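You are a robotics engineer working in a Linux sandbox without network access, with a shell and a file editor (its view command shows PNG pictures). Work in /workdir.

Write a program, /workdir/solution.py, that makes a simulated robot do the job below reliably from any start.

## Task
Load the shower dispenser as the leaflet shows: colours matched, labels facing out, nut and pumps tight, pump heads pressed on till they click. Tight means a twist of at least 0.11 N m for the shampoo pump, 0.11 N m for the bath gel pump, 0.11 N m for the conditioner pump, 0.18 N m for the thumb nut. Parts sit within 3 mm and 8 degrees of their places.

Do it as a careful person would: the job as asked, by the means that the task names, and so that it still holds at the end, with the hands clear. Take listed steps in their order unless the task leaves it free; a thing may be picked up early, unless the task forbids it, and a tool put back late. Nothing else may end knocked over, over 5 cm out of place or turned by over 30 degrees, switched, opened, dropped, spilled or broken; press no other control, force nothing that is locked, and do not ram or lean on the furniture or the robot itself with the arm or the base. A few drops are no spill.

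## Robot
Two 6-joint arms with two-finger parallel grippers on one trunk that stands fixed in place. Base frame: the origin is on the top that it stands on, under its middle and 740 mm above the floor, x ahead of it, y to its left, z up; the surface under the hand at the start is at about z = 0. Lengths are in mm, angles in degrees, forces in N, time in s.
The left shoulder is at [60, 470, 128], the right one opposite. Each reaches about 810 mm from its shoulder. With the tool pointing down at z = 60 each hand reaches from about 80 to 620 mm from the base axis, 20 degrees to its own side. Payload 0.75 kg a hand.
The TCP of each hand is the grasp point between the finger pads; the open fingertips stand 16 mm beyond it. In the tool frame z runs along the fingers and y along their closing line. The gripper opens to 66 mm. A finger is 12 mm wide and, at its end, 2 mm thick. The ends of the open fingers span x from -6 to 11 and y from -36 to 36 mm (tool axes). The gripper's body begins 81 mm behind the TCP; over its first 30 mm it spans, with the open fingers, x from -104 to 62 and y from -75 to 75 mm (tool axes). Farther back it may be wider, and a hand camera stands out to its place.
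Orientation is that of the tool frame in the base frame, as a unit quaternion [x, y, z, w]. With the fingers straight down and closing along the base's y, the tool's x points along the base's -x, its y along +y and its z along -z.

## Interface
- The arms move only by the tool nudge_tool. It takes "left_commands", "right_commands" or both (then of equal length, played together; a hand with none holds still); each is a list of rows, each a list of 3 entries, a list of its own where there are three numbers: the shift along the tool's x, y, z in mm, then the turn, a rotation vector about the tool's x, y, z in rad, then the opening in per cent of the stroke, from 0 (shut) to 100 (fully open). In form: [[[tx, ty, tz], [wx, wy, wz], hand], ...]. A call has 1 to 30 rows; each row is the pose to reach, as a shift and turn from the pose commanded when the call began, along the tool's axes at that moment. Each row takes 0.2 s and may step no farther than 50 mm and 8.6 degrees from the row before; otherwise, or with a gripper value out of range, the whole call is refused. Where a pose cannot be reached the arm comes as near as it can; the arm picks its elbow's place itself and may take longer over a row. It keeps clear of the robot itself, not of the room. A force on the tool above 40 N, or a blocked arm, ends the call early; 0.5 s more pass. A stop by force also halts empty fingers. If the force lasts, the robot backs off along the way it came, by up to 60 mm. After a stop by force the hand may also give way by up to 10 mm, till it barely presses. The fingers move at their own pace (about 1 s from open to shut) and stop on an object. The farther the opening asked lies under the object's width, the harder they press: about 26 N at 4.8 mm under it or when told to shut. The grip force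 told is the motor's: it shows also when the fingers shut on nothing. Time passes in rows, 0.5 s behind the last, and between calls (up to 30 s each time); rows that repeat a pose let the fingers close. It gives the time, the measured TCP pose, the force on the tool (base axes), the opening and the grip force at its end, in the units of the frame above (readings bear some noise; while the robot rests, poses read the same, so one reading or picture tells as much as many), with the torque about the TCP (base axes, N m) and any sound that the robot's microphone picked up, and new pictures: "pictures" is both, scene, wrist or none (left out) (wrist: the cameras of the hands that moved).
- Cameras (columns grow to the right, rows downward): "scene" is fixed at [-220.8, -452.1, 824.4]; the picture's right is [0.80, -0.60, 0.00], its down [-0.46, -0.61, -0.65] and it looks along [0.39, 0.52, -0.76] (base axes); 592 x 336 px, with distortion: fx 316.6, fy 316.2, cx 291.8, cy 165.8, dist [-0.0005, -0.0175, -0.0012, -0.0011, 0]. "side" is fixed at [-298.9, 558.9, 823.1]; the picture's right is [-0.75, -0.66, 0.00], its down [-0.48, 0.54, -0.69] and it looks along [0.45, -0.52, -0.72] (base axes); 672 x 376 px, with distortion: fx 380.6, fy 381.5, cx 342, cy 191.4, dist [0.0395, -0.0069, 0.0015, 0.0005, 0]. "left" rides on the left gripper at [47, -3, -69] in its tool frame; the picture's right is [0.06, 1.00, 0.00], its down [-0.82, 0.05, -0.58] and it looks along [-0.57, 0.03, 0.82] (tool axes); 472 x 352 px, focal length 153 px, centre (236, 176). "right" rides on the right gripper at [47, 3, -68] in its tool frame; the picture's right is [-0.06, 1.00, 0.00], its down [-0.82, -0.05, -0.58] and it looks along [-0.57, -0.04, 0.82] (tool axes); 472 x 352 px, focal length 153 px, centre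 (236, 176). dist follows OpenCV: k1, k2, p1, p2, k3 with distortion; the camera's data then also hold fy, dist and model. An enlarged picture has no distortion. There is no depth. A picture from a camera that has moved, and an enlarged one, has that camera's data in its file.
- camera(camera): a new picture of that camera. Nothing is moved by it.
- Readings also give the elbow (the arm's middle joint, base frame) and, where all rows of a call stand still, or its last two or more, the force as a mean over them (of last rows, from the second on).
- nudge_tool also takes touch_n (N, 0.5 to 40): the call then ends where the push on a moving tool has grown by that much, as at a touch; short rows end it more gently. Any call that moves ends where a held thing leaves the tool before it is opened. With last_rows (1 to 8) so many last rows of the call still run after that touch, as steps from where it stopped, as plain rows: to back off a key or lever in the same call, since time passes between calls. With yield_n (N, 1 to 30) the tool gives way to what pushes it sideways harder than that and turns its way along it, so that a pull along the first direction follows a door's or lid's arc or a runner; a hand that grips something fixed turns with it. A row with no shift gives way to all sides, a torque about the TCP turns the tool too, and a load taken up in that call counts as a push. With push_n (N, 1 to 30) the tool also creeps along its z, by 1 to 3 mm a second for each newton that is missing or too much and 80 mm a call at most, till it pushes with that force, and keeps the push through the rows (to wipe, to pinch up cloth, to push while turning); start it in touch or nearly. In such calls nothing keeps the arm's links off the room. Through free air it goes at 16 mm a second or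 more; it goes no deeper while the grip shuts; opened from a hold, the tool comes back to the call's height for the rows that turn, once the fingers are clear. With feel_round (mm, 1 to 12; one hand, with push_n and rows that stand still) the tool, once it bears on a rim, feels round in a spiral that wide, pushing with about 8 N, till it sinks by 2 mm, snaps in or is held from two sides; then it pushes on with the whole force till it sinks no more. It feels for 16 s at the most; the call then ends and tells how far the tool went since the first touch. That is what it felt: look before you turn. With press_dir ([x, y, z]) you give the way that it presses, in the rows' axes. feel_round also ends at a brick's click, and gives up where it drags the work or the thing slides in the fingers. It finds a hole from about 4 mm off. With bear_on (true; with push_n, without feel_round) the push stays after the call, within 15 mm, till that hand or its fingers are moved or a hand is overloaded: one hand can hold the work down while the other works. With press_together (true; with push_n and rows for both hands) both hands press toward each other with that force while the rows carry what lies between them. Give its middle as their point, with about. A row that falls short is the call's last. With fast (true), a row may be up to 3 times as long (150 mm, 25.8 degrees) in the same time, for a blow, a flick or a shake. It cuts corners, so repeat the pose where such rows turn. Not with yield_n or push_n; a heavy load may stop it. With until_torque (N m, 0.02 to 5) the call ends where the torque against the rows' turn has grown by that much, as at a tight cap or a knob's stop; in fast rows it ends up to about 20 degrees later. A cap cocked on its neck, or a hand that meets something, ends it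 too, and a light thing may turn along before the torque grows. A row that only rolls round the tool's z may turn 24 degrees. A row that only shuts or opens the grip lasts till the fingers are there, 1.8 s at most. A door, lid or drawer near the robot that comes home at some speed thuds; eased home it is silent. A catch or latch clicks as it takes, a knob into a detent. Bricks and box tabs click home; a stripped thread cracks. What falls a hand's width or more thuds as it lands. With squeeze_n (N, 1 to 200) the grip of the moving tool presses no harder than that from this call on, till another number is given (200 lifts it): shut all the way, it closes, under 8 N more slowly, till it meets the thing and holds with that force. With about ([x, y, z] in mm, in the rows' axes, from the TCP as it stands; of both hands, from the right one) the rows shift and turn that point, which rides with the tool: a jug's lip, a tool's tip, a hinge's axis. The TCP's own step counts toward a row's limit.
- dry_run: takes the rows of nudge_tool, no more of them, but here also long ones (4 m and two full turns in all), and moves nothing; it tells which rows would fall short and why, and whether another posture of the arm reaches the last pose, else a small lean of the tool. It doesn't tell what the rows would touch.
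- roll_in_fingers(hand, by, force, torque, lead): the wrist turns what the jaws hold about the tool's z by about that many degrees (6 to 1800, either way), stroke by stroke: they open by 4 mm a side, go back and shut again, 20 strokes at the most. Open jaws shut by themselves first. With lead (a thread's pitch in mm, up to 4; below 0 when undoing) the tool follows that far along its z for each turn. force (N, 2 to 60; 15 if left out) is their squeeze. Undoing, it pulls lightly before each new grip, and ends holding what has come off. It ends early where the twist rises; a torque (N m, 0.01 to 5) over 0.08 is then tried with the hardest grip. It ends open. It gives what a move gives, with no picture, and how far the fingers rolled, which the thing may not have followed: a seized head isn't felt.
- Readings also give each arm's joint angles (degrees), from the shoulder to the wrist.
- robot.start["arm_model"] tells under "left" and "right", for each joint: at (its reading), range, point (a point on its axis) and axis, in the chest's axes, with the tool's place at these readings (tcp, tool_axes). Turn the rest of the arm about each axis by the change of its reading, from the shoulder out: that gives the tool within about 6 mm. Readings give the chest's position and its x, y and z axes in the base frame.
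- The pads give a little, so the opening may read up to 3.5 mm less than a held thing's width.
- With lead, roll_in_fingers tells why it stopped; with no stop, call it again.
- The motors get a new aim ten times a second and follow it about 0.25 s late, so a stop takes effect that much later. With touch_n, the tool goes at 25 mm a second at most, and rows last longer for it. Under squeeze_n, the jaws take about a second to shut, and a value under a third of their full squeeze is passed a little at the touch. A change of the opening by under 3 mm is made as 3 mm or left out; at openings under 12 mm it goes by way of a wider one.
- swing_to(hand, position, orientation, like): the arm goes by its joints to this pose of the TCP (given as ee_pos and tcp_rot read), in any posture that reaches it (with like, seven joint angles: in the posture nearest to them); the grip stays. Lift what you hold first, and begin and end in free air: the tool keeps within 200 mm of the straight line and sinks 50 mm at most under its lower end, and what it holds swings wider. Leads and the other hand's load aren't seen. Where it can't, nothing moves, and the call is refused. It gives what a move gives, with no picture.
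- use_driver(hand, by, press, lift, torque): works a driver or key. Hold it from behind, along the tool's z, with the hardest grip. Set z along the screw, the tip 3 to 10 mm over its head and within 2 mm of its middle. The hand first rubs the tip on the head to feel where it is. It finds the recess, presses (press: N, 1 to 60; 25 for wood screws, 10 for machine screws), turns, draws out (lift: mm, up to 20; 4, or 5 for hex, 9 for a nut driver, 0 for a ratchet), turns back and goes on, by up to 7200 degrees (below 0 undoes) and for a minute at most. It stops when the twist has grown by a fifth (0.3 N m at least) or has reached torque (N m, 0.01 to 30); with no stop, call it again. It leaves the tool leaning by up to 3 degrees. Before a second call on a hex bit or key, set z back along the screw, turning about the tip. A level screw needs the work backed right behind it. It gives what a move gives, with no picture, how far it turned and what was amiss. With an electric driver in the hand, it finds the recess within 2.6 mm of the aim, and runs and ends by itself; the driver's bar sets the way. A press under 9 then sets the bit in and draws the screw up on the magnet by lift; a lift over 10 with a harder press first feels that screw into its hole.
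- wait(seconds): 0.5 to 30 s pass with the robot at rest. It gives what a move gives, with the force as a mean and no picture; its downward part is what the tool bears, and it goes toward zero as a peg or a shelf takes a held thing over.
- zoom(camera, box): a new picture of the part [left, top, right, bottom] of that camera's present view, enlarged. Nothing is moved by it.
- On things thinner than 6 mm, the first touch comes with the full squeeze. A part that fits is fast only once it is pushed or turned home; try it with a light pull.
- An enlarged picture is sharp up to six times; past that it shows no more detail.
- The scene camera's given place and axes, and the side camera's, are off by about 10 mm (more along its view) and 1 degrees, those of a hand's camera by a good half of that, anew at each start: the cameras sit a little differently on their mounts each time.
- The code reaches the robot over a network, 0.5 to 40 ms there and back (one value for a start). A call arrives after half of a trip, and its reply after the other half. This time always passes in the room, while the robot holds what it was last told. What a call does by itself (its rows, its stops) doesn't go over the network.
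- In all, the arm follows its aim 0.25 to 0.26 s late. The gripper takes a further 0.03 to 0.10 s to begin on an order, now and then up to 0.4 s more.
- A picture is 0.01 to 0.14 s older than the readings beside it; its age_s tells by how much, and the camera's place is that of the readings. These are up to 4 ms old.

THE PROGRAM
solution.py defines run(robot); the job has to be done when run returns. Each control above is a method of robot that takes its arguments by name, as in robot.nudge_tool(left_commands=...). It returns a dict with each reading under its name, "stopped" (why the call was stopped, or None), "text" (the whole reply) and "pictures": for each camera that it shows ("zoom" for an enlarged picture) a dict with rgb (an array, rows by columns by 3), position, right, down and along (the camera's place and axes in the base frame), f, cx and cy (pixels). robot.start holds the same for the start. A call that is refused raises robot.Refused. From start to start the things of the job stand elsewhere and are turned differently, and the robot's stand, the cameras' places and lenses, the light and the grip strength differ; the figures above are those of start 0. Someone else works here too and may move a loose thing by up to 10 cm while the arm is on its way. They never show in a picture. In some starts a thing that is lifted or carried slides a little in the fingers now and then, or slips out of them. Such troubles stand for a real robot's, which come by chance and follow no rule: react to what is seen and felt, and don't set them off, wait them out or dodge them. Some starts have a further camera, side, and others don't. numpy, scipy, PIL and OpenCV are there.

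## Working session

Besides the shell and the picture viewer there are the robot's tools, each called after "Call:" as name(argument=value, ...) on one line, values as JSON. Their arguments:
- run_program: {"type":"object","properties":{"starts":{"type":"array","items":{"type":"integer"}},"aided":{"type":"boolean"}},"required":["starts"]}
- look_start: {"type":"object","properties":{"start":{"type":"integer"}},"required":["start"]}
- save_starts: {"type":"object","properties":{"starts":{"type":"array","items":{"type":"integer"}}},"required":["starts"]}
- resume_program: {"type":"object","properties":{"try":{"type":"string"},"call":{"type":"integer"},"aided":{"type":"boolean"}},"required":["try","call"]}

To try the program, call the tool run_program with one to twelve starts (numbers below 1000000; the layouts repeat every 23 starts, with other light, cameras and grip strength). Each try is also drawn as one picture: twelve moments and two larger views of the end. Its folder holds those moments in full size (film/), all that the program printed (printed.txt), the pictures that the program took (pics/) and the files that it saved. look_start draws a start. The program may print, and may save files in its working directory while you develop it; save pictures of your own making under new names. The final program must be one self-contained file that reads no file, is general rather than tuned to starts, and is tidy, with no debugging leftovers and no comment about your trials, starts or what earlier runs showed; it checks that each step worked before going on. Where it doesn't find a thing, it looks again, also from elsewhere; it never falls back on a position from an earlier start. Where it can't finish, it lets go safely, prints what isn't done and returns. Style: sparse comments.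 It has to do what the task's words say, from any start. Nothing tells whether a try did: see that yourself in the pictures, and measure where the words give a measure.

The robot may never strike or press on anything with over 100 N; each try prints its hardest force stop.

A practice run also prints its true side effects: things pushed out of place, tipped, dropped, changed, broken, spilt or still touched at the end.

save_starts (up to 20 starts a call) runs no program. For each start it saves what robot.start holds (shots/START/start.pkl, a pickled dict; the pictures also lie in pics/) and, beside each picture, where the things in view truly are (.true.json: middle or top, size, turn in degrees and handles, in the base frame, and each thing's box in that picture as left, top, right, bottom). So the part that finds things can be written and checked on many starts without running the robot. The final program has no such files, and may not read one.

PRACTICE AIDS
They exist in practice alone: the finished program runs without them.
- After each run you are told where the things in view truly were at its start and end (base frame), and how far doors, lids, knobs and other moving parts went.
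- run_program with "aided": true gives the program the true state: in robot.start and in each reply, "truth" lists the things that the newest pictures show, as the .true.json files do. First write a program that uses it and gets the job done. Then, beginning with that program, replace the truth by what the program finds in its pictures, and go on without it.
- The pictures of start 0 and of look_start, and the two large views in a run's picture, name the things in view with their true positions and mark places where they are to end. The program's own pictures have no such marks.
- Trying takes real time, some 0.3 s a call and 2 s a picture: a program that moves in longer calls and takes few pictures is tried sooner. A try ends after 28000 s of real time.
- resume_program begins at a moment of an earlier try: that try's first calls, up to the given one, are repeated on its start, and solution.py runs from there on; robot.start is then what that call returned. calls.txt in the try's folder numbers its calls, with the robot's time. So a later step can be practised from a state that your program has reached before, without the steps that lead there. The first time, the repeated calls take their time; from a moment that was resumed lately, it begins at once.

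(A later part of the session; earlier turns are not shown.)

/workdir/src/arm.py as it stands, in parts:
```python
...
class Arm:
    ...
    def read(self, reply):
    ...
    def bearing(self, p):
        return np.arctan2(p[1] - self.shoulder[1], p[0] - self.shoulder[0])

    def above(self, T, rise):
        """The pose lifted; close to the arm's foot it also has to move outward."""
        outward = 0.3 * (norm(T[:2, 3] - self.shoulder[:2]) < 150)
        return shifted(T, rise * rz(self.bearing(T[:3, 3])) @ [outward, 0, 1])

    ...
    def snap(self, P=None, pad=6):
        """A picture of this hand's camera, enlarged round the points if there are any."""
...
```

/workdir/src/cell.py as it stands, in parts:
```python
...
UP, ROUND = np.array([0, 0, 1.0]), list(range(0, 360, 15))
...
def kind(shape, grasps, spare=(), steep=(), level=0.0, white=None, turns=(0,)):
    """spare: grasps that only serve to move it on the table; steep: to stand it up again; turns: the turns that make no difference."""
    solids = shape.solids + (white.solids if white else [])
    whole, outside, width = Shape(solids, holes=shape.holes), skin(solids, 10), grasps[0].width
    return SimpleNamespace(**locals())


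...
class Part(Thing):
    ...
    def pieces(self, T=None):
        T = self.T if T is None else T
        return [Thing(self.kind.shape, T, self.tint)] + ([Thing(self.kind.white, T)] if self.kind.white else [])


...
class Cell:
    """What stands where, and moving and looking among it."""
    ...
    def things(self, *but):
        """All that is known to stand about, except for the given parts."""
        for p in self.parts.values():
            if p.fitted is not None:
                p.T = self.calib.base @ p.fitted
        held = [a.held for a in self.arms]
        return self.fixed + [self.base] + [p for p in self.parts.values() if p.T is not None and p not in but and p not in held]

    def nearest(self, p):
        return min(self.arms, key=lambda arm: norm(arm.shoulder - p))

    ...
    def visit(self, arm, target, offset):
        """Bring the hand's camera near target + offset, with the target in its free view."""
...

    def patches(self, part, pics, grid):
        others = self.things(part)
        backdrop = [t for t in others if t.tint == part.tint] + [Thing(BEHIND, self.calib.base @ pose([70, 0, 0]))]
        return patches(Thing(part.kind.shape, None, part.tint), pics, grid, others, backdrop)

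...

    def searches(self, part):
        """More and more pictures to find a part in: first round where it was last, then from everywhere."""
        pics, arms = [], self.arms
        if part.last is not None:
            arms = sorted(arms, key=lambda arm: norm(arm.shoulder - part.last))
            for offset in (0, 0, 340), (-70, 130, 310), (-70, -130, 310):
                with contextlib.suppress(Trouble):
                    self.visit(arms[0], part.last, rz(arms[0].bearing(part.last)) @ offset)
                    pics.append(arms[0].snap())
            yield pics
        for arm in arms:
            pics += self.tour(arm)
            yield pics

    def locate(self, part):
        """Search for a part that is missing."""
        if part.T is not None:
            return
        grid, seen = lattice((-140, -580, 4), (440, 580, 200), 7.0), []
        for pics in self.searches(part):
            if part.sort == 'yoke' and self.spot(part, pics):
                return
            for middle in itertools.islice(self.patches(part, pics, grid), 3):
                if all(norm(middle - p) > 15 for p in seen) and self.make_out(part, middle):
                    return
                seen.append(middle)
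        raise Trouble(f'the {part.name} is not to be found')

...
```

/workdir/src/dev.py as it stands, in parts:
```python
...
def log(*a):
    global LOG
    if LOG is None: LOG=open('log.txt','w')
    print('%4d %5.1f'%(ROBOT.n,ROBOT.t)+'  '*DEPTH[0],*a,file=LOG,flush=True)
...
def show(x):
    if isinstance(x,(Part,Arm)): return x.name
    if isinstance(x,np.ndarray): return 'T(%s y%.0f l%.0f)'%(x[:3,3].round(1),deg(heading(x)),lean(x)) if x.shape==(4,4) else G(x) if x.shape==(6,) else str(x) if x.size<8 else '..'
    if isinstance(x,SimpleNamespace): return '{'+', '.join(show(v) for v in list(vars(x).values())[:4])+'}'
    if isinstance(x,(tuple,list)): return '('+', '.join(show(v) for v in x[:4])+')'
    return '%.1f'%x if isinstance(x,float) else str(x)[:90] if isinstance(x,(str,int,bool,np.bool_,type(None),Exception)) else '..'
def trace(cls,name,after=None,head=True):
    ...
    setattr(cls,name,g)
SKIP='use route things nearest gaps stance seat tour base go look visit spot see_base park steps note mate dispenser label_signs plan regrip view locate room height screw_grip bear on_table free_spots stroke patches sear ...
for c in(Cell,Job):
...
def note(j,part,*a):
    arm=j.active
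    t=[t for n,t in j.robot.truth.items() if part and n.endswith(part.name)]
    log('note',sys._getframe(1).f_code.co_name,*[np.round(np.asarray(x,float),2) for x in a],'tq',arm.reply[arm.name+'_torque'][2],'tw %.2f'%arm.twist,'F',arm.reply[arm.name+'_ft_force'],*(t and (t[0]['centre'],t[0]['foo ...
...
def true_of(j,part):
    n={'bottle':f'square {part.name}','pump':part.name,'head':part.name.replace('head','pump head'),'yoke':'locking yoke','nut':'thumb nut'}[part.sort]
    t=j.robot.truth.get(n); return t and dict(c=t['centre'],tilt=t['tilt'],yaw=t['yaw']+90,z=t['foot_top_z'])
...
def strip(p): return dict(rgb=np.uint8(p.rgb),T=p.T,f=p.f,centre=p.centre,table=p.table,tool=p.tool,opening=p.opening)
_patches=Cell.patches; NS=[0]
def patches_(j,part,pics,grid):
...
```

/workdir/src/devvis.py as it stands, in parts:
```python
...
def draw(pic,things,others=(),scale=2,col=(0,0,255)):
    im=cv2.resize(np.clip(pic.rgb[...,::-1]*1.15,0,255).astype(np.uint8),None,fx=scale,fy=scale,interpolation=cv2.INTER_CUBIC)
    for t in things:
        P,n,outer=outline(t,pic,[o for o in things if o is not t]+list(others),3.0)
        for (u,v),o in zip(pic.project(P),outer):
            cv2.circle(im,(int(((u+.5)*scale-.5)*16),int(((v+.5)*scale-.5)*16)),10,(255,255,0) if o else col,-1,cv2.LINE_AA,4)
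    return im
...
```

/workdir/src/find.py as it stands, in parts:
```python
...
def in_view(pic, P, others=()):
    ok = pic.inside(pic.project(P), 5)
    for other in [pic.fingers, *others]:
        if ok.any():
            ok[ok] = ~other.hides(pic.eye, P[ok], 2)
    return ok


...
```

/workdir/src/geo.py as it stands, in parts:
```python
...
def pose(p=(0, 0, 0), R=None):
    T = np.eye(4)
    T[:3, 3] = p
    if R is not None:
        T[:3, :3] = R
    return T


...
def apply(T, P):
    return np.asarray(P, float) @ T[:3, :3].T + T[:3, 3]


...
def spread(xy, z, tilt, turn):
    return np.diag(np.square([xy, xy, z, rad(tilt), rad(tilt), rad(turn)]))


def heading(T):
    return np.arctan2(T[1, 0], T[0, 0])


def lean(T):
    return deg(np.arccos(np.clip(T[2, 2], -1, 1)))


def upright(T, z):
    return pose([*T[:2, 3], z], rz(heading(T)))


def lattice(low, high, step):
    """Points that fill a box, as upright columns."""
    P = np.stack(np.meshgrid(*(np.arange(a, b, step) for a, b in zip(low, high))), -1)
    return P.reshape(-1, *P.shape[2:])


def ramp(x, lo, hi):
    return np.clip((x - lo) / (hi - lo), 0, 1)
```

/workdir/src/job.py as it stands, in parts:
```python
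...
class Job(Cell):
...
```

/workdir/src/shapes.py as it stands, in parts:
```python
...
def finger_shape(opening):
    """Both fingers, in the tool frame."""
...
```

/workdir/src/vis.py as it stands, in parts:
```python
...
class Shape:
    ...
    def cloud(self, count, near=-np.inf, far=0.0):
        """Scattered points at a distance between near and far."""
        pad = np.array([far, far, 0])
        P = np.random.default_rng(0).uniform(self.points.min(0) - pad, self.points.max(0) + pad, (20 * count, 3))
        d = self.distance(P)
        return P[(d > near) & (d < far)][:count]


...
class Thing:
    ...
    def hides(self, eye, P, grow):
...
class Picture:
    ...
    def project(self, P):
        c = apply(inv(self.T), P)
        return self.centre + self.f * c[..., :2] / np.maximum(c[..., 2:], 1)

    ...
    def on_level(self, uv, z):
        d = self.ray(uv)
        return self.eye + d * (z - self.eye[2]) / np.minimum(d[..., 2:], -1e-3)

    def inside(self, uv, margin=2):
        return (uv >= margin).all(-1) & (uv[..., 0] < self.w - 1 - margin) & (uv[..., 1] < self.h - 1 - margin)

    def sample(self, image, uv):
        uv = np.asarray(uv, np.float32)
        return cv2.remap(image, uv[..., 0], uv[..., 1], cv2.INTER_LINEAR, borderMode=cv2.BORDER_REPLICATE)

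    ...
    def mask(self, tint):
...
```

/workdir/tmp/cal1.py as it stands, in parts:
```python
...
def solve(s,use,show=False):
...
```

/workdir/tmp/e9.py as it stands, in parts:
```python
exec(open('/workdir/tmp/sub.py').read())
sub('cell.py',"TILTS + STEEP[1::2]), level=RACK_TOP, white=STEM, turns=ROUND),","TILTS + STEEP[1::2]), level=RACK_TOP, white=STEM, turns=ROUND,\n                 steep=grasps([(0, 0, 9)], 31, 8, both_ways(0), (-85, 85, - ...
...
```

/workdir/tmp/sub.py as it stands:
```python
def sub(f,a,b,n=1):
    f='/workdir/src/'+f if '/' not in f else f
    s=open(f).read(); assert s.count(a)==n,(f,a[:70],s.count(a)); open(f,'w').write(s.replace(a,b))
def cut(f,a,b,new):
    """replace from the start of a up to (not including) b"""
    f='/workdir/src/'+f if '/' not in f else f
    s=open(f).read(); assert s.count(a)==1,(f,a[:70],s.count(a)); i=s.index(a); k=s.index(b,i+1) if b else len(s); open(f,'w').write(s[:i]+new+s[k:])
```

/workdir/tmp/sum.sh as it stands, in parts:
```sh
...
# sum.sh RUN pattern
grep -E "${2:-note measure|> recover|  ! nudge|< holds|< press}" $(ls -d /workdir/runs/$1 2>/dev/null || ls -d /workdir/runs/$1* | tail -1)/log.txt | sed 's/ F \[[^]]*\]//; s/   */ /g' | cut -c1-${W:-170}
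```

```bash
cd /workdir && for s in 4 10; do grep -E 'RESULT|!! drop|patches|note make_out|< make_out T|< make_out None|  ! ' runs/044_start$s/log.txt | sed 's/ tq .*//; s/   */ /g' | cut -c1-210; echo; done
```

```text
 116 92.8 !! drop shampoo head T([ 99.2 -287. 41.4] y21 l1)
 132 105.2 patches #1 shampoo head [[ 86. -234. 17.]
 144 118.5 patches #2 shampoo head [[ 86. -231. 7.]
 144 118.5 note make_out 0.8 169.15 [ 87.58 -230.15 22.26]
 144 118.5 note make_out 0.3 87.71 [ 99.49 -233.22 10.03]
 144 118.5 note make_out 0.35 76.13 [ 95.92 -225.43 7.33]
 144 118.5 note make_out 0.44 20.13 [ 90.63 -237.98 -1.97]
 144 118.5 note make_out 0.34 83.43 [ 100.75 -231.6 7.78]
 144 118.5 note make_out 0.35 79.75 [ 78.45 -231.38 8.85]
 144 118.5 < make_out True
 144 118.5 < make_out T([ 87.8 -230. 21.4] y-26 l168) mid [ 79. -228. 10.] truth {'c': [82.0, -227.0, 11.0], 'tilt': 180, 'yaw': 154.0, 'z': [0.0, 21.0]}
 149 121.9 RESULT shampoo head T([ 88.5 -232.3 19.8] y-27 l178) [ 79. -228. 9.] {'c': [82.0, -227.0, 11.0], 'tilt': 180, 'yaw': 154.0, 'z': [0.0, 21.0]}
 197 140.3 ! nudge_tool None ['heard: thud']
 198 141.6 !! drop conditioner head T([ 115.9 -106.9 162.4] y-47 l1)
 214 153.4 patches #3 conditioner head [] truth {'c': [171.0, -255.0, 11.0], 'tilt': 180, 'yaw': -51.0, 'z': [0.0, 21.0]}
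 234 169.1 patches #4 conditioner head [[ 162. -251. 15.]
 247 184.4 patches #5 conditioner head [[ 166. -251. 4.]
 247 184.4 note make_out 0.44 82.73 [ 150.18 -247.13 9.48]
 247 184.4 note make_out 0.83 173.92 [ 160.02 -248.99 21.47]
 247 184.4 note make_out 0.4 78.21 [ 165.29 -239.38 2.76]
 247 184.4 note make_out 0.29 94.92 [ 161.16 -259.88 5.46]
 247 184.4 note make_out 0.71 12.77 [ 163.01 -245.08 -10.99]
 247 184.4 note make_out 0.37 76.45 [ 161.31 -259.43 5.05]
 247 184.4 < make_out True
 247 184.4 < make_out T([ 160.1 -248.3 20.2] y128 l176) mid [ 167. -256. 10.] truth {'c': [171.0, -255.0, 11.0], 'tilt': 180, 'yaw': -51.0, 'z': [0.0, 21.0]}
 252 188.0 RESULT conditioner head T([ 161.1 -247.5 19.7] y128 l179) [ 168. -256. 9.] {'c': [171.0, -255.0, 11.0], 'tilt': 180, 'yaw': -51.0, 'z': [0.0, 21.0]}
 274 202.2 ! nudge_tool None ['heard: thud']
 275 203.5 !! drop nut T([ 97.6 -50. 178.7] y-60 l0)
 291 217.3 patches #6 nut [[ 77. -79. 15.]
 306 233.3 patches #7 nut [[ 76. -79. 10.]
 306 233.3 note make_out 0.59 162.91 [ 76.16 -75.92 20.98]
 306 233.3 note make_out 0.28 76.29 [ 78.98 -89.85 8.41]
 306 233.3 note make_out 0.5 139.97 [ 83.43 -78.9 20.09]
 306 233.3 note make_out 0.34 112.71 [ 81.13 -82.71 11.87]
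 306 233.3 note make_out 0.3 117.47 [ 79.56 -69.34 16.68]
 306 233.3 note make_out 0.39 61.39 [ 84.66 -84.2 4.66]
 306 233.3 < make_out True
 306 233.3 < make_out T([ 76.2 -77. 19.5] y96 l166) mid [ 76. -79. 12.] truth {'c': [79.0, -78.0, 8.0], 'tilt': 0, 'yaw': 26.0, 'z': [0.0, 15.0]}
 311 237.3 RESULT nut T([ 76.1 -78. 20.2] y96 l175) [ 76. -79. 13.] {'c': [79.0, -78.0, 8.0], 'tilt': 0, 'yaw': 26.0, 'z': [0.0, 15.0]}
 335 255.1 ! nudge_tool None ['heard: thud']
 336 256.5 !! drop shampoo pump T([ 227.1 -234. 257.9] y-24 l0)
 352 267.3 patches #8 shampoo pump [[ 234. -173. 23.]
 364 280.1 patches #9 shampoo pump [[ 237. -174. 21.]
 364 280.1 note make_out 0.5 88.07 [ 237.91 -182. 19.84]
 364 280.1 note make_out 0.92 82.23 [ 236.68 -164.86 17.7 ]
 364 280.1 note make_out 0.29 64.0 [ 236.43 -175.43 16.53]
 364 280.1 note make_out 0.33 65.29 [ 230.48 -167.34 15.08]
 364 280.1 note make_out 0.16 105.84 [ 242.42 -168.35 22.49]
 364 280.1 note make_out 0.77 85.94 [ 236.81 -164.69 19.15]
 364 280.1 < make_out True
 364 280.1 < make_out T([ 236.6 -165.7 17.3] y-91 l82) mid [ 237. -133. 13.] truth {'c': [240.0, -132.0, 11.0], 'tilt': 83, 'yaw': 68.0, 'z': [-17.0, 39.0]}
 369 285.1 RESULT shampoo pump T([ 236.5 -165.6 16.3] y-121 l82) [ 237. -133. 12.] {'c': [240.0, -132.0, 11.0], 'tilt': 83, 'yaw': 68.0, 'z': [-17.0, 39.0]}
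 392 301.8 ! nudge_tool None ['heard: thud']
 393 303.3 !! drop bath gel pump T([ 95.5 -51.5 264.5] y-30 l0)
 409 317.1 patches #10 bath gel pump [[ 93. -54. 22.]
 421 333.8 patches #11 bath gel pump [[ 94. -54. 21.]
 421 333.8 note make_out 0.35 88.71 [ 88.87 -47.19 17.2 ]
 421 333.8 note make_out 0.9 83.06 [ 94.17 -63.61 15.5 ]
 421 333.8 note make_out 0.66 87.88 [ 94.75 -64.3 16.98]
 421 333.8 note make_out 0.38 55.61 [ 90.28 -58.24 12.43]
 421 333.8 note make_out 0.29 51.96 [ 88.03 -49.47 11.39]
 421 333.8 note make_out 0.35 141.35 [ 91.26 -48.79 24.77]
 421 333.8 < make_out True
 421 333.8 < make_out T([ 94. -62.1 13.9] y104 l82) mid [102. -94. 9.] truth {'c': [105.0, -93.0, 11.0], 'tilt': 83, 'yaw': -73.0, 'z': [-17.0, 39.0]}
 426 339.0 RESULT bath gel pump T([ 94.2 -61.9 16.2] y160 l83) [102. -94. 12.] {'c': [105.0, -93.0, 11.0], 'tilt': 83, 'yaw': -73.0, 'z': [-17.0, 39.0]}
 444 355.2 !! drop conditioner pump T([ 213.8 -320.5 230.7] y-14 l1)
 460 366.6 patches #12 conditioner pump [[ 216. -321. 122.]
 472 377.6 patches #13 conditioner pump [[ 215. -321. 124.]
 472 377.6 note make_out 0.3 65.5 [ 219.74 -327.22 120.01]
 472 377.6 note make_out 0.26 81.49 [ 218.19 -310.41 120.53]
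 472 377.6 note make_out 0.26 128.57 [ 215.82 -327.65 125.41]
 472 377.6 note make_out 0.28 155.48 [ 211.7 -317.88 127.86]
 472 377.6 note make_out 0.28 149.01 [ 217.58 -321.52 128.28]
 472 377.6 note make_out 0.36 48.03 [ 210.67 -328.24 117.28]
 472 377.6 < make_out None mid False truth {'c': [221.0, -321.0, 79.0], 'tilt': 0, 'yaw': 0.0, 'z': [10.0, 148.0]}
 484 390.0 patches #14 conditioner pump [[ 216. -321. 123.]
 484 390.0 note make_out 0.35 69.45 [ 218.13 -328.23 121.25]
 484 390.0 note make_out 0.27 104.44 [ 215.08 -314.01 125.27]
 484 390.0 note make_out 0.3 139.56 [ 213.45 -318.46 127.42]
 484 390.0 note make_out 0.38 154.21 [ 217. -317.56 131.25]
 484 390.0 note make_out 0.25 146.57 [ 213.63 -327.19 129.5 ]
 484 390.0 note make_out 0.24 124.69 [ 220.14 -326.66 124.77]
 484 390.0 < make_out None mid False truth {'c': [221.0, -321.0, 79.0], 'tilt': 0, 'yaw': 0.0, 'z': [10.0, 148.0]}
 504 407.2 patches #15 conditioner pump [[ 212. -323. 126.]
 527 429.1 patches #16 conditioner pump [[ 212. -323. 125.]
 527 429.1 RESULT conditioner pump the conditioner pump is not to be found {'c': [221.0, -321.0, 79.0], 'tilt': 0, 'yaw': 0.0, 'z': [10.0, 148.0]}
 556 449.7 !! drop conditioner bottle T([241.1 270.5 142.6] y-4 l1)
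 572 461.8 patches #17 conditioner bottle [[269. 315. 30.]
 586 475.0 patches #18 conditioner bottle [[268. 314. 12.]] truth {'c': [311.0, 313.0, 21.0], 'tilt': 90, 'yaw': -3.0, 'z': [0.0, 42.0]}
 586 475.0 note make_out 0.27 4.68 [263.68 307.34 -60.09]
 586 475.0 note make_out 0.23 3.6 [261.72 308.68 -61.84]
 586 475.0 note make_out 0.16 9.23 [253.06 313.52 -50.21]
 586 475.0 note make_out 0.18 170.78 [272.15 308.39 63.73]
 586 475.0 note make_out 0.16 157.0 [276.03 337.55 58.03]
 586 475.0 note make_out 0.36 179.09 [266.14 313.13 41.11]
 586 475.0 < make_out None mid False truth {'c': [311.0, 313.0, 21.0], 'tilt': 90, 'yaw': -3.0, 'z': [0.0, 42.0]}
 599 490.8 patches #19 conditioner bottle [[332. 309. -1.]] truth {'c': [311.0, 313.0, 21.0], 'tilt': 90, 'yaw': -3.0, 'z': [0.0, 42.0]}
 599 490.8 note make_out 0.27 99.55 [355.99 312.01 3.24]
 599 490.8 note make_out 0.36 93.8 [239.78 320.55 -2.63]
 599 490.8 note make_out 0.25 89.68 [236.35 302.11 -5.34]
 599 490.8 note make_out 0.19 58.56 [249.58 272.84 -52.05]
 599 490.8 note make_out 0.15 114.8 [359.32 324.87 19.26]
 599 490.8 note make_out 0.31 83.81 [241.71 318.05 -13.55]
 599 490.8 < make_out None mid False truth {'c': [311.0, 313.0, 21.0], 'tilt': 90, 'yaw': -3.0, 'z': [0.0, 42.0]}
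 611 504.1 patches #20 conditioner bottle [[264. 314. 61.]] truth {'c': [311.0, 313.0, 21.0], 'tilt': 90, 'yaw': -3.0, 'z': [0.0, 42.0]}
 611 504.1 note make_out 0.61 163.88 [263.82 312.05 39.74]
 611 504.1 note make_out 0.38 15.84 [289.16 326.49 -60.11]
 611 504.1 note make_out 0.37 18.75 [288.56 333.69 -58.22]
 611 504.1 note make_out 0.68 164.39 [264.2 311.56 41.66]
 611 504.1 note make_out 0.3 8.98 [270.76 327.88 -63.83]
 611 504.1 note make_out 0.22 11.57 [284.01 322.63 -57.33]
 611 504.1 < make_out True
 611 504.1 < make_out T([264.5 311.5 42.1] y-93 l161) mid [281. 324. -17.] truth {'c': [311.0, 313.0, 21.0], 'tilt': 90, 'yaw': -3.0, 'z': [0.0, 42.0]}
 615 507.4 RESULT conditioner bottle the conditioner bottle is not where it was {'c': [309.0, 318.0, 21.0], 'tilt': 90, 'yaw': -17.0, 'z': [0.0, 42.0]}

 122 100.8 ! nudge_tool None ['heard: thud']
 123 102.1 !! drop shampoo head T([199.1 -47.2 180.6] y150 l0)
 142 120.8 patches #1 shampoo head [[260. 125. 14.]
 157 140.8 patches #2 shampoo head [[261. 125. 8.]
 157 140.8 note make_out 0.54 21.64 [257.5 129.87 0.06]
 157 140.8 note make_out 0.93 179.09 [259.53 127.11 22.36]
 157 140.8 note make_out 0.45 101.41 [267.75 134.71 13.31]
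 157 140.8 note make_out 0.43 74.37 [248.96 124.81 8.21]
 157 140.8 note make_out 0.56 141.98 [251.55 122.81 19.2 ]
 157 140.8 note make_out 0.91 167.95 [262.13 129.54 20.58]
 157 140.8 < make_out True
 157 140.8 < make_out T([260.2 126.9 20.1] y121 l179) mid [265. 118. 10.] truth {'c': [266.0, 115.0, 11.0], 'tilt': 180, 'yaw': -60.0, 'z': [0.0, 21.0]}
 162 144.0 RESULT shampoo head T([259.9 126.7 19.9] y120 l179) [265. 118. 9.] {'c': [266.0, 115.0, 11.0], 'tilt': 180, 'yaw': -60.0, 'z': [0.0, 21.0]}
 187 158.9 patches #3 bath gel head [[134. 310. 21.]
 199 174.5 patches #4 bath gel head [[132. 310. 12.]
 199 174.5 note make_out 0.39 42.17 [137.55 315.21 5.53]
 199 174.5 note make_out 0.38 109.93 [121.99 317.07 17.75]
 199 174.5 note make_out 0.23 114.83 [124.85 299.76 15.84]
 199 174.5 note make_out 0.33 109.82 [136.07 300.12 15.8 ]
 199 174.5 note make_out 0.34 77.13 [137.86 315.72 9.09]
 199 174.5 note make_out 0.52 157.86 [125.42 306.88 21.95]
 199 174.5 < make_out None mid False truth {'c': [141.0, 310.0, 11.0], 'tilt': 0, 'yaw': 196.0, 'z': [0.0, 21.0]}
 211 187.4 patches #5 bath gel head [[137. 310. 45.]
 211 187.4 note make_out 0.36 136.67 [124.6 317.45 27.47]
 211 187.4 note make_out 0.33 46.34 [125.37 305.45 13.82]
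 211 187.4 note make_out 0.31 103.05 [119.24 309.16 17.89]
 211 187.4 note make_out 0.5 145.27 [138.12 313.15 29.7 ]
 211 187.4 note make_out 0.25 113.6 [122.21 309.52 29.03]
 211 187.4 note make_out 0.31 64.29 [140.57 317.18 16.65]
 211 187.4 < make_out None mid False truth {'c': [141.0, 310.0, 11.0], 'tilt': 0, 'yaw': 196.0, 'z': [0.0, 21.0]}
 223 200.3 patches #6 bath gel head [[146. 285. 180.]
 223 200.3 note make_out 0.13 73.12 [159.1 282.4 169.59]
 223 200.3 note make_out 0.09 101.33 [137.15 285.67 176.47]
 223 200.3 note make_out 0.07 162.12 [145.42 280.74 185.13]
 223 200.3 note make_out 0.08 18.39 [142.87 288.93 162.48]
 223 200.3 note make_out 0.12 82.81 [138.31 286.56 178.89]
 223 200.3 note make_out 0.1 77.16 [159.7 287.93 172.77]
 223 200.3 < make_out None mid False truth {'c': [141.0, 310.0, 11.0], 'tilt': 0, 'yaw': 196.0, 'z': [0.0, 21.0]}
 243 217.6 patches #7 bath gel head [[132. 310. 18.]
 255 229.8 patches #8 bath gel head [[ 80. 150. 47.]
 255 229.8 note make_out 0.22 102.02 [ 49.33 151.96 68.69]
 255 229.8 note make_out 0.09 98.43 [ 73.01 145.68 82.56]
 255 229.8 note make_out 0.19 52.1 [ 53.84 146.2 60.89]
 255 229.8 note make_out 0.19 149.53 [ 63.78 140.87 82.06]
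 255 229.8 note make_out 0.2 61.14 [ 57.4 144.35 55.7 ]
 255 229.8 note make_out 0.08 136.09 [ 74.08 162.04 79.87]
 255 229.8 < make_out None mid False truth {'c': [141.0, 310.0, 11.0], 'tilt': 0, 'yaw': 196.0, 'z': [0.0, 21.0]}
 267 243.3 patches #9 bath gel head [[135. 311. 31.]
 267 243.3 note make_out 0.3 86.15 [121.72 315.54 13.8 ]
 267 243.3 note make_out 0.35 73.54 [133.97 299.09 18.69]
 267 243.3 note make_out 0.36 82.32 [139.03 315.44 11.6 ]
 267 243.3 note make_out 0.37 87.39 [135.13 299.1 11.75]
 267 243.3 note make_out 0.35 95.69 [139.04 302.96 19.01]
 267 243.3 note make_out 0.35 103.55 [130.02 298.65 15.89]
 267 243.3 < make_out None mid False truth {'c': [141.0, 310.0, 11.0], 'tilt': 0, 'yaw': 196.0, 'z': [0.0, 21.0]}
 290 265.4 patches #10 bath gel head [[132. 310. 17.]
 290 265.4 RESULT bath gel head the bath gel head is not to be found {'c': [141.0, 310.0, 11.0], 'tilt': 0, 'yaw': 196.0, 'z': [0.0, 21.0]}
 319 291.6 !! drop conditioner head T([194.1 155.9 139.1] y174 l1)
 335 304.0 patches #11 conditioner head [[147. 186. 14.]
 347 317.4 patches #12 conditioner head [[146. 185. 6.]
 347 317.4 note make_out 0.74 20.44 [145.25 179.83 -8.24]
 347 317.4 note make_out 0.38 48.8 [142.55 193.05 3.62]
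 347 317.4 note make_out 0.91 178.12 [148.72 184.71 21.85]
 347 317.4 note make_out 0.35 69.47 [141.45 193.1 7.07]
 347 317.4 note make_out 0.3 103.44 [138.05 186.53 13.93]
 347 317.4 note make_out 0.42 82.85 [159.12 185.81 8.98]
 347 317.4 < make_out True
 347 317.4 < make_out T([148.7 184.9 19.8] y-49 l178) mid [142. 193. 9.] truth {'c': [142.0, 190.0, 11.0], 'tilt': 180, 'yaw': 131.0, 'z': [0.0, 21.0]}
 352 321.2 RESULT conditioner head T([148.5 184.5 19.1] y-49 l179) [142. 192. 8.] {'c': [142.0, 190.0, 11.0], 'tilt': 180, 'yaw': 131.0, 'z': [0.0, 21.0]}
 381 341.2 !! drop nut T([318.5 42. 78.7] y97 l0)
 399 354.2 RESULT nut T([326.3 35.2 2.1] y97 l0) [326. 35. 10.] {'c': [326.0, 33.0, 8.0], 'tilt': 0, 'yaw': 218.0, 'z': [0.0, 15.0]}
 426 375.0 !! drop shampoo pump T([ 79.2 286.6 227.2] y148 l1)
 426 375.0 RESULT shampoo pump the left arm was stopped: injected drop {'c': [81.0, 283.0, 79.0], 'tilt': 0, 'yaw': 178.0, 'z': [10.0, 148.0]}
 456 396.6 !! drop bath gel pump T([ 78. 161.9 225.4] y-155 l0)
 456 396.6 RESULT bath gel pump the left arm was stopped: injected drop {'c': [80.0, 159.0, 79.0], 'tilt': 0, 'yaw': 162.0, 'z': [10.0, 148.0]}
 483 417.4 !! drop conditioner pump T([ 78.8 220.5 267.1] y-112 l0)
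 499 430.1 RESULT conditioner pump the conditioner pump is not where it was {'c': [135.0, 179.0, 262.0], 'tilt': 34, 'yaw': 221.0, 'z': [193.0, 332.0]}
 531 453.4 !! drop conditioner bottle T([ -0.8 -237.8 142.2] y-149 l0)
 547 465.1 patches #13 conditioner bottle [[ -41. -212. 31.]
 559 477.2 patches #14 conditioner bottle [[ -36. -219. 17.]
 559 477.2 note make_out 0.44 89.89 [ -15.32 -260.54 23.85]
 559 477.2 note make_out 0.9 89.65 [ -10.49 -258.51 21.64]
 559 477.2 note make_out 0.83 89.64 [ -10.55 -258.57 21.59]
 559 477.2 note make_out 0.69 89.72 [ -10.44 -258.46 21.76]
 559 477.2 note make_out 0.92 89.62 [ -10.5 -258.51 21.61]
 559 477.2 note make_out 0.89 89.65 [ -10.55 -258.53 21.68]
 559 477.2 < make_out True
 559 477.2 < make_out T([ -10.8 -257.9 17.1] y-61 l86) mid [ -43. -204. 22.] truth {'c': [-42.0, -207.0, 21.0], 'tilt': 90, 'yaw': 30.0, 'z': [0.0, 42.0]}
 564 480.3 RESULT conditioner bottle T([ -10.4 -259.1 22.9] y-70 l90) [ -42. -205. 23.] {'c': [-42.0, -207.0, 21.0], 'tilt': 90, 'yaw': 30.0, 'z': [0.0, 42.0]}
```

```bash
cd /workdir && cat > tmp/t_sets.py <<'EOF'
import sys,glob,pickle,time; sys.path[:0]=['/workdir/src']
from job import *
from devvis import draw
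np.set_printoptions(suppress=True,linewidth=200,precision=1)
MID={'bottle':[0,0,63],'pump':[0,0,-33.3],'head':[-10.6,0,10.5],'yoke':[22,0,2.5],'nut':[0,0,7.5]}
START=pickle.load(open('/workdir/shots/0/start.pkl','rb'))
def load(f):
    d=pickle.load(open(f,'rb')); j=Job(SimpleNamespace(start=START)); B=d['base']; j.calib.x[24:]=*B[:2,3],heading(B)
    for k,T in d['parts'].items(): j.parts[k].T=T
    j.fixed+=[Thing(RACK,T,'wood') for T in d['fixed'][1:]]
    pics=[]
    for p in d['pics']:
        q=Picture.__new__(Picture); q.rgb=np.float32(p['rgb']); q.h,q.w=q.rgb.shape[:2]; q.T,q.f,q.centre,q.table,q.tool,q.masks=p['T'],p['f'],p['centre'],p['table'],p['tool'],{}
        q.fingers=Thing(finger_shape(p['opening']),q.tool,'black'); pics.append(q)
    return j,j.parts[d['key']],pics,d
if __name__=='__main__':
    rows=[]
    for a in sys.argv[1:]:
        r,n=a.split(':'); j,part,pics,d=load(glob.glob(f'/workdir/runs/{r}*/sets/{int(n):03d}.pkl')[-1])
        ims=[np.uint8(p.rgb[...,::-1]) for p in pics[:3]]; ms=[np.uint8(np.dstack([p.mask(part.tint)]*3)*255) for p in pics[:3]]
        rows.append(np.hstack([cv2.resize(i,(260,194),interpolation=cv2.INTER_AREA) for i in ims+ms]))
    cv2.imwrite('/workdir/tmp/a.png',np.vstack(rows))
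EOF
python tmp/t_sets.py 044_start4:7 044_start4:13 044_start4:17 044_start4:18 044_start10:3 044_start10:4
```

```text
(no output)
```

View /workdir/tmp/a.png

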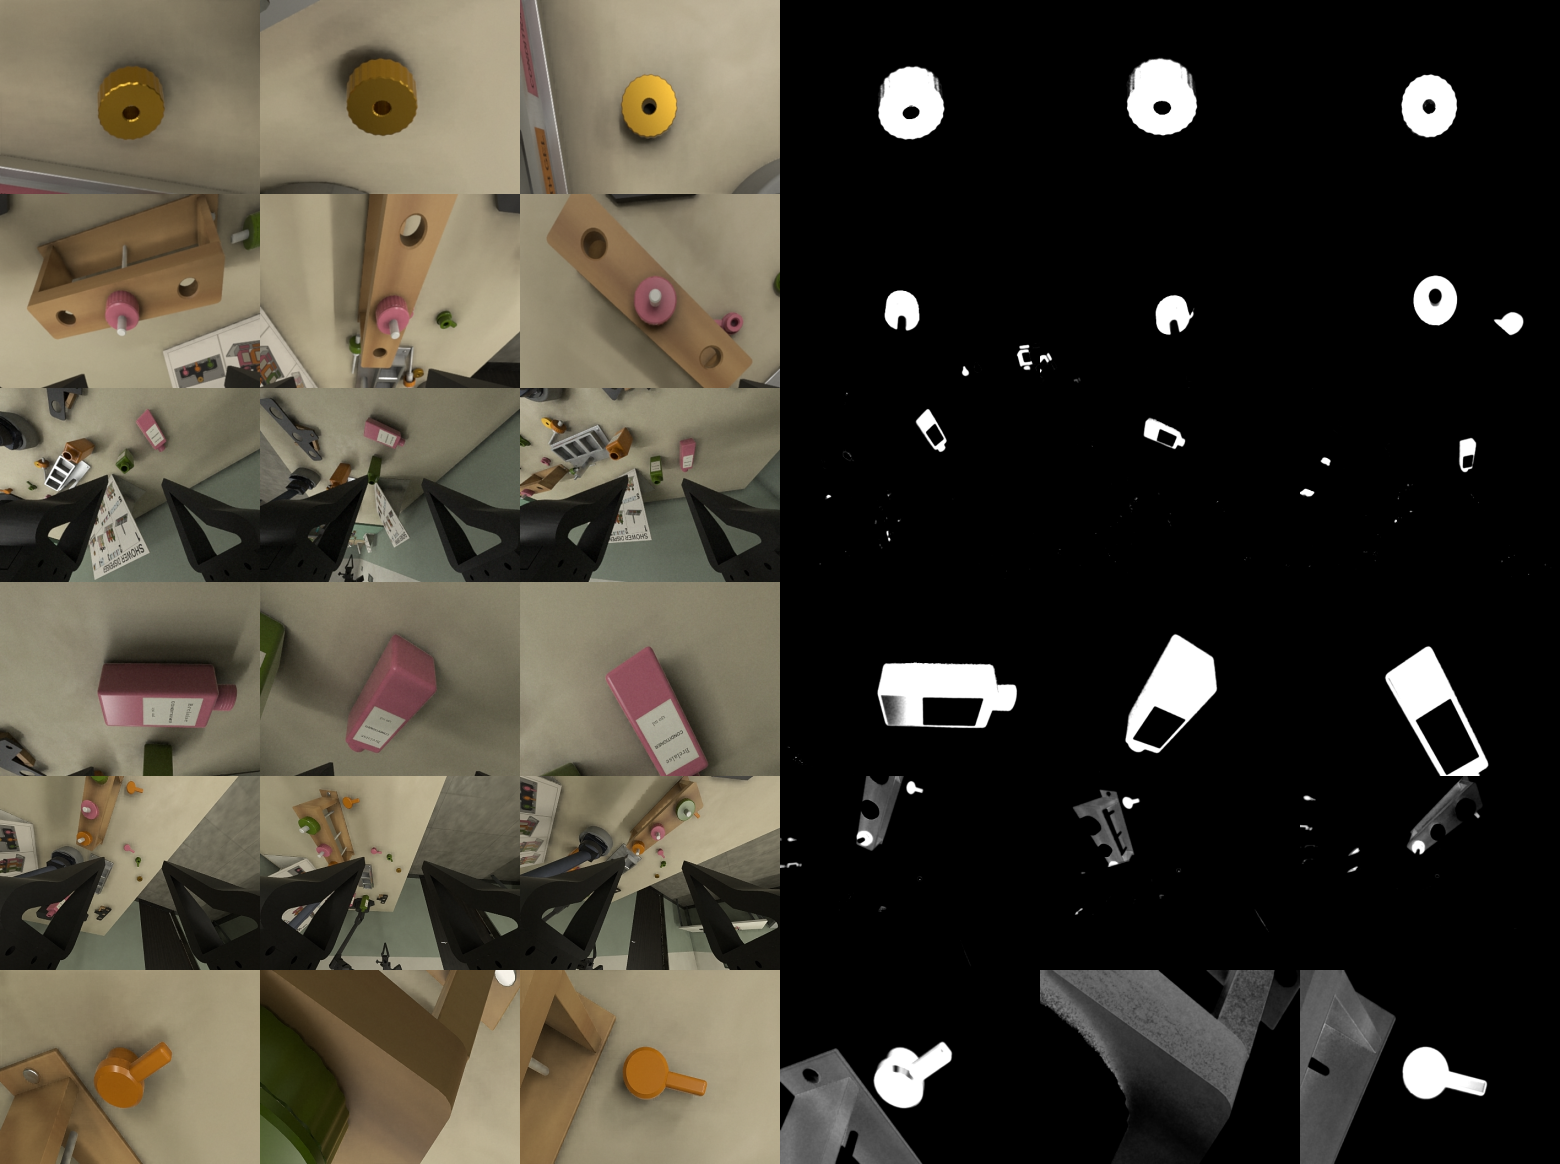

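```bash
cd /workdir && cat > tmp/e10.py <<'EOF'
exec(open('/workdir/tmp/sub.py').read())
cut('find.py','def patches(',None,'''def evidence(thing, pic, P, others, backdrop):
    """How much of the thing's colour shows at the points (n x m x 3), and where nothing else can hide or feign it."""
    span = np.ptp(thing.shape.points, axis=0).max() * pic.f / min(350, norm(pic.eye - P.mean((0, 1))))
    closed = cv2.morphologyEx(pic.mask(thing.tint), cv2.MORPH_CLOSE, cv2.getStructuringElement(cv2.MORPH_ELLIPSE, (int(0.15 * span) * 2 + 1,) * 2))
    uv = pic.project(P)
    shown, valid = pic.sample(closed, uv), pic.inside(uv)
    valid[valid] = in_view(pic, P[valid], others)
    for other in backdrop:
        valid[valid] = ~other.hides(pic.eye, pic.on_level(uv[valid], 0), 4)
    return shown, valid


def patches(thing, pics, grid, others, backdrop):
    """Middles of the places in a lattice where most pictures show the thing's colour; likeliest first."""
    span, total, seen = np.ptp(thing.shape.points, axis=0).max(), 0, 0.7
    for pic in pics:
        shown, valid = evidence(thing, pic, grid, others, backdrop)
        weight = valid * (350 / np.maximum(norm(grid - pic.eye, axis=2), 350)) ** 3
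        total, seen = total + weight * ramp(shown, 0.3, 0.8), seen + weight
    spots, score = grid[total > 1.05], (total / seen)[total > 1.05]
    while len(spots) and score.max() > 0.3:
        near = norm(spots - spots[score.argmax()], axis=1) < span + 10
        yield np.average(spots[near], 0, np.maximum(score[near] - 0.75 * score.max(), 0))
        score[near] = 0


def postures(thing, pics, middle, spins, others, backdrop):
    """Poses near a middle, of any slant and unlike each other, whose shadow pictures match the thing's colour best."""
    shape = thing.shape
    core, cell = shape.cloud(70).mean(0), norm(np.ptp(shape.points, axis=0)) / 44
    turns = np.array([rz(a) @ ry(b) @ rz(c) for b in rad(range(0, 181, 12)) for c in spins
                      for a in np.linspace(0, 2 * np.pi, 1 + int(29 * np.sin(b)), endpoint=False)])
    score, pull, hold = np.zeros(len(turns)), np.zeros((len(turns), 3)), 0.01 * np.eye(3)
    for pic in pics:
        axes = np.linalg.svd((middle - pic.eye)[None])[2][1:]
        way, cells = (middle - pic.eye) / norm(middle - pic.eye) ** 2, np.dstack(np.mgrid[-40:41, -40:41][::-1])
        shown, valid = evidence(thing, pic, middle + cell * cells @ axes, others, backdrop)
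        field, hold = np.float32((shown - 0.55) * valid), hold + axes.T @ axes
        for k, R in enumerate(turns):
            shadow = np.zeros((57, 57), np.float32)
            for P in ((s.points - core) @ R.T for s in shape.solids):
                uv = P @ axes.T / (1 + P @ way)[:, None] / cell
                cv2.fillConvexPoly(shadow, cv2.convexHull(np.int32(16 * (0.98 * uv + 28))), 1, shift=4)
            _, best, _, at = cv2.minMaxLoc(cv2.matchTemplate(field, shadow, cv2.TM_CCORR))
            score[k], pull[k] = score[k] + best, pull[k] + cell * (np.array(at) - 12) @ axes
    for _ in range(6):
        k = score.argmax()
        yield pose(middle + np.linalg.solve(hold, pull[k]) - turns[k] @ core, turns[k])
        score[((turns * turns[k]).sum(1)[:, 2 * (len(spins) == 1):] > 0.85).all(1)] = -np.inf
''')
cut('cell.py','    def patches(','    def searches(','''    def surroundings(self, part):
        """What may hide a part, and what may show its colour."""
        others = self.things(part)
        return others, [t for t in others if t.tint == part.tint] + [Thing(BEHIND, self.calib.base @ pose([70, 0, 0]))]

    def close_ups(self, part, middle):
        """Pictures of a place from two or three free sides and from above."""
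        arm, others, pics = self.nearest(middle), self.things(part), []
        box = middle + np.vstack([np.eye(3), -np.eye(3)]) * (22 + min(60, np.ptp(part.shape.points, axis=0).max() / 2))
        offsets = [rz(arm.bearing(middle) + a) @ [-120, 0, 165] for a in rad([65, -65, 180, 0, 120, -120])]
        offsets.sort(key=lambda offset: any(t.hides(middle + offset, middle[None] + offset / 8, 5)[0] for t in others))
        for offset in *offsets[:2], 200 * UP:
            with contextlib.suppress(Trouble):
                self.visit(arm, middle, offset)
                pics.append(arm.snap(box))
        return pics

    def make_out(self, part, middle, pics):
        """Fit a part, however it lies, to close pictures of a patch of its colour; True if it is there."""
        thing, around = Thing(part.kind.shape, None, part.tint), self.surroundings(part)
        reach, round_ = 20 + np.ptp(thing.shape.points, axis=0).max() / 2, len(part.kind.turns) > 1
        middle = next(patches(thing, pics, lattice(middle - reach, middle + reach, reach / 15), *around), None)
        if middle is None:
            return False
        others, best = [t for t in around[0] if norm(t.T[:2, 3] - middle[:2]) < 220], 0.6
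        for T in postures(thing, pics, middle, rad(ROUND[:1 if round_ else 6 if part.sort == 'bottle' else None]), *around):
            T = fit(part.pieces(T), pics, spread(2, 2, 6, 6), middle, others, True).move @ T
            T = fit(part.pieces(T), pics, spread(1, 1, 3, 3), middle, others).move @ T
            fits = [fit(part.pieces(T), [pic], spread(1, 1, 1, 1), middle, [pic.fingers, *others]) for pic in pics]
            share = sum(f.share * f.count for f in fits) / (sum(f.count for f in fits) + 20)
            self.note(part, share, lean(T), T[:3, 3], apply(T, part.shape.points)[:, 2].min())
            if share > best and apply(T, part.shape.points)[:, 2].min() > -6:
                part.T, part.shots, best = T, pics, share
        if part.T is not None and not part.askew:
            part.T = upright(part.T, part.T[2, 3])
        elif part.T is not None and round_:
            part.T = pose(part.T[:3, 3], rz(np.arctan2(part.T[1, 2], part.T[0, 2])) @ ry(rad(lean(part.T))))
        return part.T is not None

''')
sub('cell.py','''            for middle in itertools.islice(self.patches(part, pics, grid), 3):
                if all(norm(middle - p) > 15 for p in seen) and self.make_out(part, middle):''','''            for middle in itertools.islice(patches(Thing(part.kind.shape, None, part.tint), pics, grid, *self.surroundings(part)), 3):
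                if all(norm(middle - p) > 15 for p in seen) and self.make_out(part, middle, self.close_ups(part, middle)):''')
cut('dev.py','_patches=Cell.patches',None,'''_patches=cell.patches; NS=[0]; JOB=[None,None]
_sur=Cell.surroundings
def sur(j,part): JOB[:]=j,part; return _sur(j,part)
Cell.surroundings=sur
def patches_(thing,pics,grid,*a):
    j,part=JOB; NS[0]+=1; os.makedirs('sets',exist_ok=True)
    pickle.dump(dict(key=(part.sort,part.tint),pics=[strip(p) for p in pics],low=grid[0,0],high=grid[-1,-1],step=grid[0,1,2]-grid[0,0,2],base=j.calib.base,truth=true_of(j,part),
        parts={k:p.T for k,p in j.parts.items() if p is not part},fixed=[t.T for t in j.fixed]),open('sets/%03d.pkl'%NS[0],'wb'))
    out=list(itertools.islice(_patches(thing,pics,grid,*a),3)); log('patches #%d'%NS[0],part.name,np.round(out).tolist(),'truth',true_of(j,part)); return iter(out)
cell.patches=patches_
trace(Cell,'make_out',lambda s,r,p,*m:'%s mid %s truth %s'%(show(p.T),r and apply(p.T,MID[p.sort]).round(),true_of(s,p)),False)
''')
sub('dev.py','stroke patches searches','stroke surroundings close_ups searches')
EOF
python tmp/e10.py && cat > tmp/t_out.py <<'EOF'
from t_sets import *
files=[f for a in sys.argv[1:] for f in sorted(glob.glob(f'/workdir/runs/{a.split(":")[0]}*/sets/{"%03d"%int(a.split(":")[1]) if ":" in a else "*"}.pkl'))]
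for f in files:
    j,part,pics,d=load(f); t=d['truth']; t0=time.time(); name=f.split('/')[-3]+':'+f[-7:-4]+' '+part.name
    if d['step']==7:
        out=list(itertools.islice(patches(Thing(part.kind.shape,None,part.tint),pics,lattice((-140, -580, 4), (440, 580, 200), 7.0),*j.surroundings(part)),3))
        print(name,'WIDE',len(pics),np.round(out).tolist(),'true',t['c'],'%.0fs'%(time.time()-t0),flush=True); continue
    notes=[]; j.note=lambda p,s,l,at,low:notes.append('%.2f/%.0f%s'%(s,l,'!'*int(low<-6)))
    ok=j.make_out(part,(d['low']+d['high'])/2,pics)
    print(name,' '.join(notes),'=>',ok and ('l%.0f y%.0f'%(lean(part.T),deg(heading(part.T))),apply(part.T,MID[part.sort]).round().tolist()),'true',t['tilt'],t['yaw'],t['c'],'%.0fs'%(time.time()-t0),flush=True)
EOF
cd tmp && (python t_out.py 044_start4 > o1.txt 2>&1 & python t_out.py 044_start10 > o2.txt 2>&1; wait); cat o1.txt o2.txt
```

```text
044_start4:001 shampoo head WIDE 3 [[86.0, -234.0, 16.0]] true [82.0, -227.0, 11.0] 5s
044_start4:002 shampoo head 0.80/169 0.46/21 0.80/168 0.33/89 0.34/95 0.44/40! => ('l169 y-26', [79.0, -227.0, 11.0]) true 180 154.0 [82.0, -227.0, 11.0] 9s
044_start4:003 conditioner head WIDE 3 [] true [171.0, -255.0, 11.0] 7s
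044_start4:004 conditioner head WIDE 8 [[163.0, -252.0, 14.0], [135.0, -244.0, 71.0], [126.0, -104.0, 25.0]] true [171.0, -255.0, 11.0] 6s
044_start4:005 conditioner head 0.43/161! 0.45/21! 0.53/174! 0.30/79! 0.22/57! 0.29/95! => False true 180 -51.0 [171.0, -255.0, 11.0] 9s
044_start4:006 nut WIDE 3 [[77.0, -78.0, 14.0], [78.0, -80.0, 43.0]] true [79.0, -78.0, 8.0] 4s
044_start4:007 nut 0.66/179 0.93/1 0.45/149 0.90/2 0.47/146 0.91/2 => ('l0 y-0', [77.0, -78.0, 9.0]) true 0 26.0 [79.0, -78.0, 8.0] 2s
044_start4:008 shampoo pump WIDE 3 [[235.0, -173.0, 21.0], [245.0, -188.0, 60.0]] true [240.0, -132.0, 11.0] 3s
044_start4:009 shampoo pump 0.46/88 0.92/82 0.44/100 0.74/86 0.48/93 0.31/65! => ('l82 y-91', [237.0, -132.0, 13.0]) true 83 68.0 [240.0, -132.0, 11.0] 2s
044_start4:010 bath gel pump WIDE 3 [[93.0, -54.0, 22.0], [95.0, -58.0, 61.0], [84.0, -56.0, 95.0]] true [105.0, -93.0, 11.0] 3s
044_start4:011 bath gel pump 0.89/83 0.36/93 0.90/83 0.28/74! 0.29/98 0.57/89 => ('l83 y104', [102.0, -96.0, 11.0]) true 83 -73.0 [105.0, -93.0, 11.0] 2s
044_start4:012 conditioner pump WIDE 3 [[213.0, -323.0, 125.0], [203.0, -314.0, 158.0]] true [221.0, -321.0, 79.0] 3s
044_start4:013 conditioner pump 0.78/2 0.43/171 0.30/49 0.27/107 0.21/124 0.36/30 => ('l0 y107', [215.0, -321.0, 82.0]) true 0 0.0 [221.0, -321.0, 79.0] 2s
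044_start4:014 conditioner pump 0.40/174 0.78/1 0.25/132 0.36/48 0.44/20 0.26/148 => ('l0 y3', [216.0, -321.0, 83.0]) true 0 0.0 [221.0, -321.0, 79.0] 3s
044_start4:015 conditioner pump WIDE 8 [[212.0, -323.0, 126.0], [222.0, -324.0, 174.0], [178.0, -321.0, 174.0]] true [221.0, -321.0, 79.0] 8s
044_start4:016 conditioner pump WIDE 13 [[212.0, -323.0, 125.0], [220.0, -322.0, 180.0], [178.0, -321.0, 174.0]] true [221.0, -321.0, 79.0] 10s
044_start4:017 conditioner bottle WIDE 3 [[282.0, 314.0, 32.0]] true [311.0, 313.0, 21.0] 2s
044_start4:018 conditioner bottle 0.95/90 0.88/90 0.45/89 0.50/90 0.85/91 0.32/106 => ('l90 y-174', [308.0, 311.0, 21.0]) true 90 -3.0 [311.0, 313.0, 21.0] 5s
044_start4:019 conditioner bottle 0.92/90 0.90/90 0.16/107! 0.13/76! 0.18/104 0.09/97 => ('l90 y-59', [307.0, 312.0, 21.0]) true 90 -3.0 [311.0, 313.0, 21.0] 7s
044_start4:020 conditioner bottle 0.57/89 0.46/93 0.33/53! 0.73/75! 0.37/121! 0.53/92 => False true 90 -3.0 [311.0, 313.0, 21.0] 6s
044_start10:001 shampoo head WIDE 3 [[259.0, 125.0, 20.0]] true [266.0, 115.0, 11.0] 4s
044_start10:002 shampoo head 0.92/179 0.54/22 0.45/87 0.91/173 0.54/153 0.46/68 => ('l179 y121', [265.0, 118.0, 12.0]) true 180 -60.0 [266.0, 115.0, 11.0] 9s
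044_start10:003 bath gel head WIDE 3 [[134.0, 310.0, 20.0], [144.0, 284.0, 164.0], [136.0, 292.0, 117.0]] true [141.0, 310.0, 11.0] 6s
044_start10:004 bath gel head 0.86/0 0.48/158 0.86/1 0.86/0 0.58/164 0.50/155 => ('l0 y-164', [140.0, 312.0, 11.0]) true 0 196.0 [141.0, 310.0, 11.0] 13s
044_start10:005 bath gel head 0.64/174 0.35/97! 0.29/78! 0.34/92! 0.33/75 0.35/95 => ('l174 y-164', [140.0, 311.0, 22.0]) true 0 196.0 [141.0, 310.0, 11.0] 10s
044_start10:006 bath gel head 0.07/82 0.17/88 0.17/94 0.19/81 0.21/97 0.16/93 => False true 0 196.0 [141.0, 310.0, 11.0] 11s
044_start10:007 bath gel head WIDE 8 [[130.0, 310.0, 15.0], [161.0, 322.0, 95.0]] true [141.0, 310.0, 11.0] 12s
044_start10:008 bath gel head  => False true 0 196.0 [141.0, 310.0, 11.0] 1s
044_start10:009 bath gel head 0.62/175 0.82/1 0.37/109 0.40/118 0.30/102! 0.82/1 => ('l0 y-164', [141.0, 312.0, 12.0]) true 0 196.0 [141.0, 310.0, 11.0] 17s
044_start10:010 bath gel head WIDE 13 [[129.0, 309.0, 14.0], [145.0, 320.0, 77.0]] true [141.0, 310.0, 11.0] 12s
044_start10:011 conditioner head WIDE 3 [[146.0, 186.0, 13.0]] true [142.0, 190.0, 11.0] 2s
044_start10:012 conditioner head 0.91/175 0.73/21! 0.53/70! 0.50/82! 0.37/124! 0.91/175 => ('l175 y-49', [142.0, 192.0, 11.0]) true 180 131.0 [142.0, 190.0, 11.0] 10s
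044_start10:013 conditioner bottle WIDE 3 [[-41.0, -212.0, 30.0]] true [-42.0, -207.0, 21.0] 2s
044_start10:014 conditioner bottle 0.69/90 0.89/90 0.69/90 0.42/88 0.40/77! 0.23/81! => ('l90 y-150', [-42.0, -204.0, 22.0]) true 90 30.0 [-42.0, -207.0, 21.0] 3s
```

```bash
cd /workdir/tmp && cat > t_show.py <<'EOF'
from t_sets import *
rows=[]
for a in sys.argv[1:]:
    r,n=a.split(':'); j,part,pics,d=load(glob.glob(f'/workdir/runs/{r}*/sets/{int(n):03d}.pkl')[-1])
    j.make_out(part,(d['low']+d['high'])/2,pics)
    ims=[draw(p,part.pieces() if part.T is not None else [],j.things(part),1) for p in pics]
    rows.append(np.hstack((ims+[0*ims[0]]*3)[:3]))
cv2.imwrite('/workdir/tmp/a.png',np.vstack(rows))
EOF
python t_show.py 044_start4:2 044_start4:5 044_start10:12 044_start10:5
```

```text
(no output)
```

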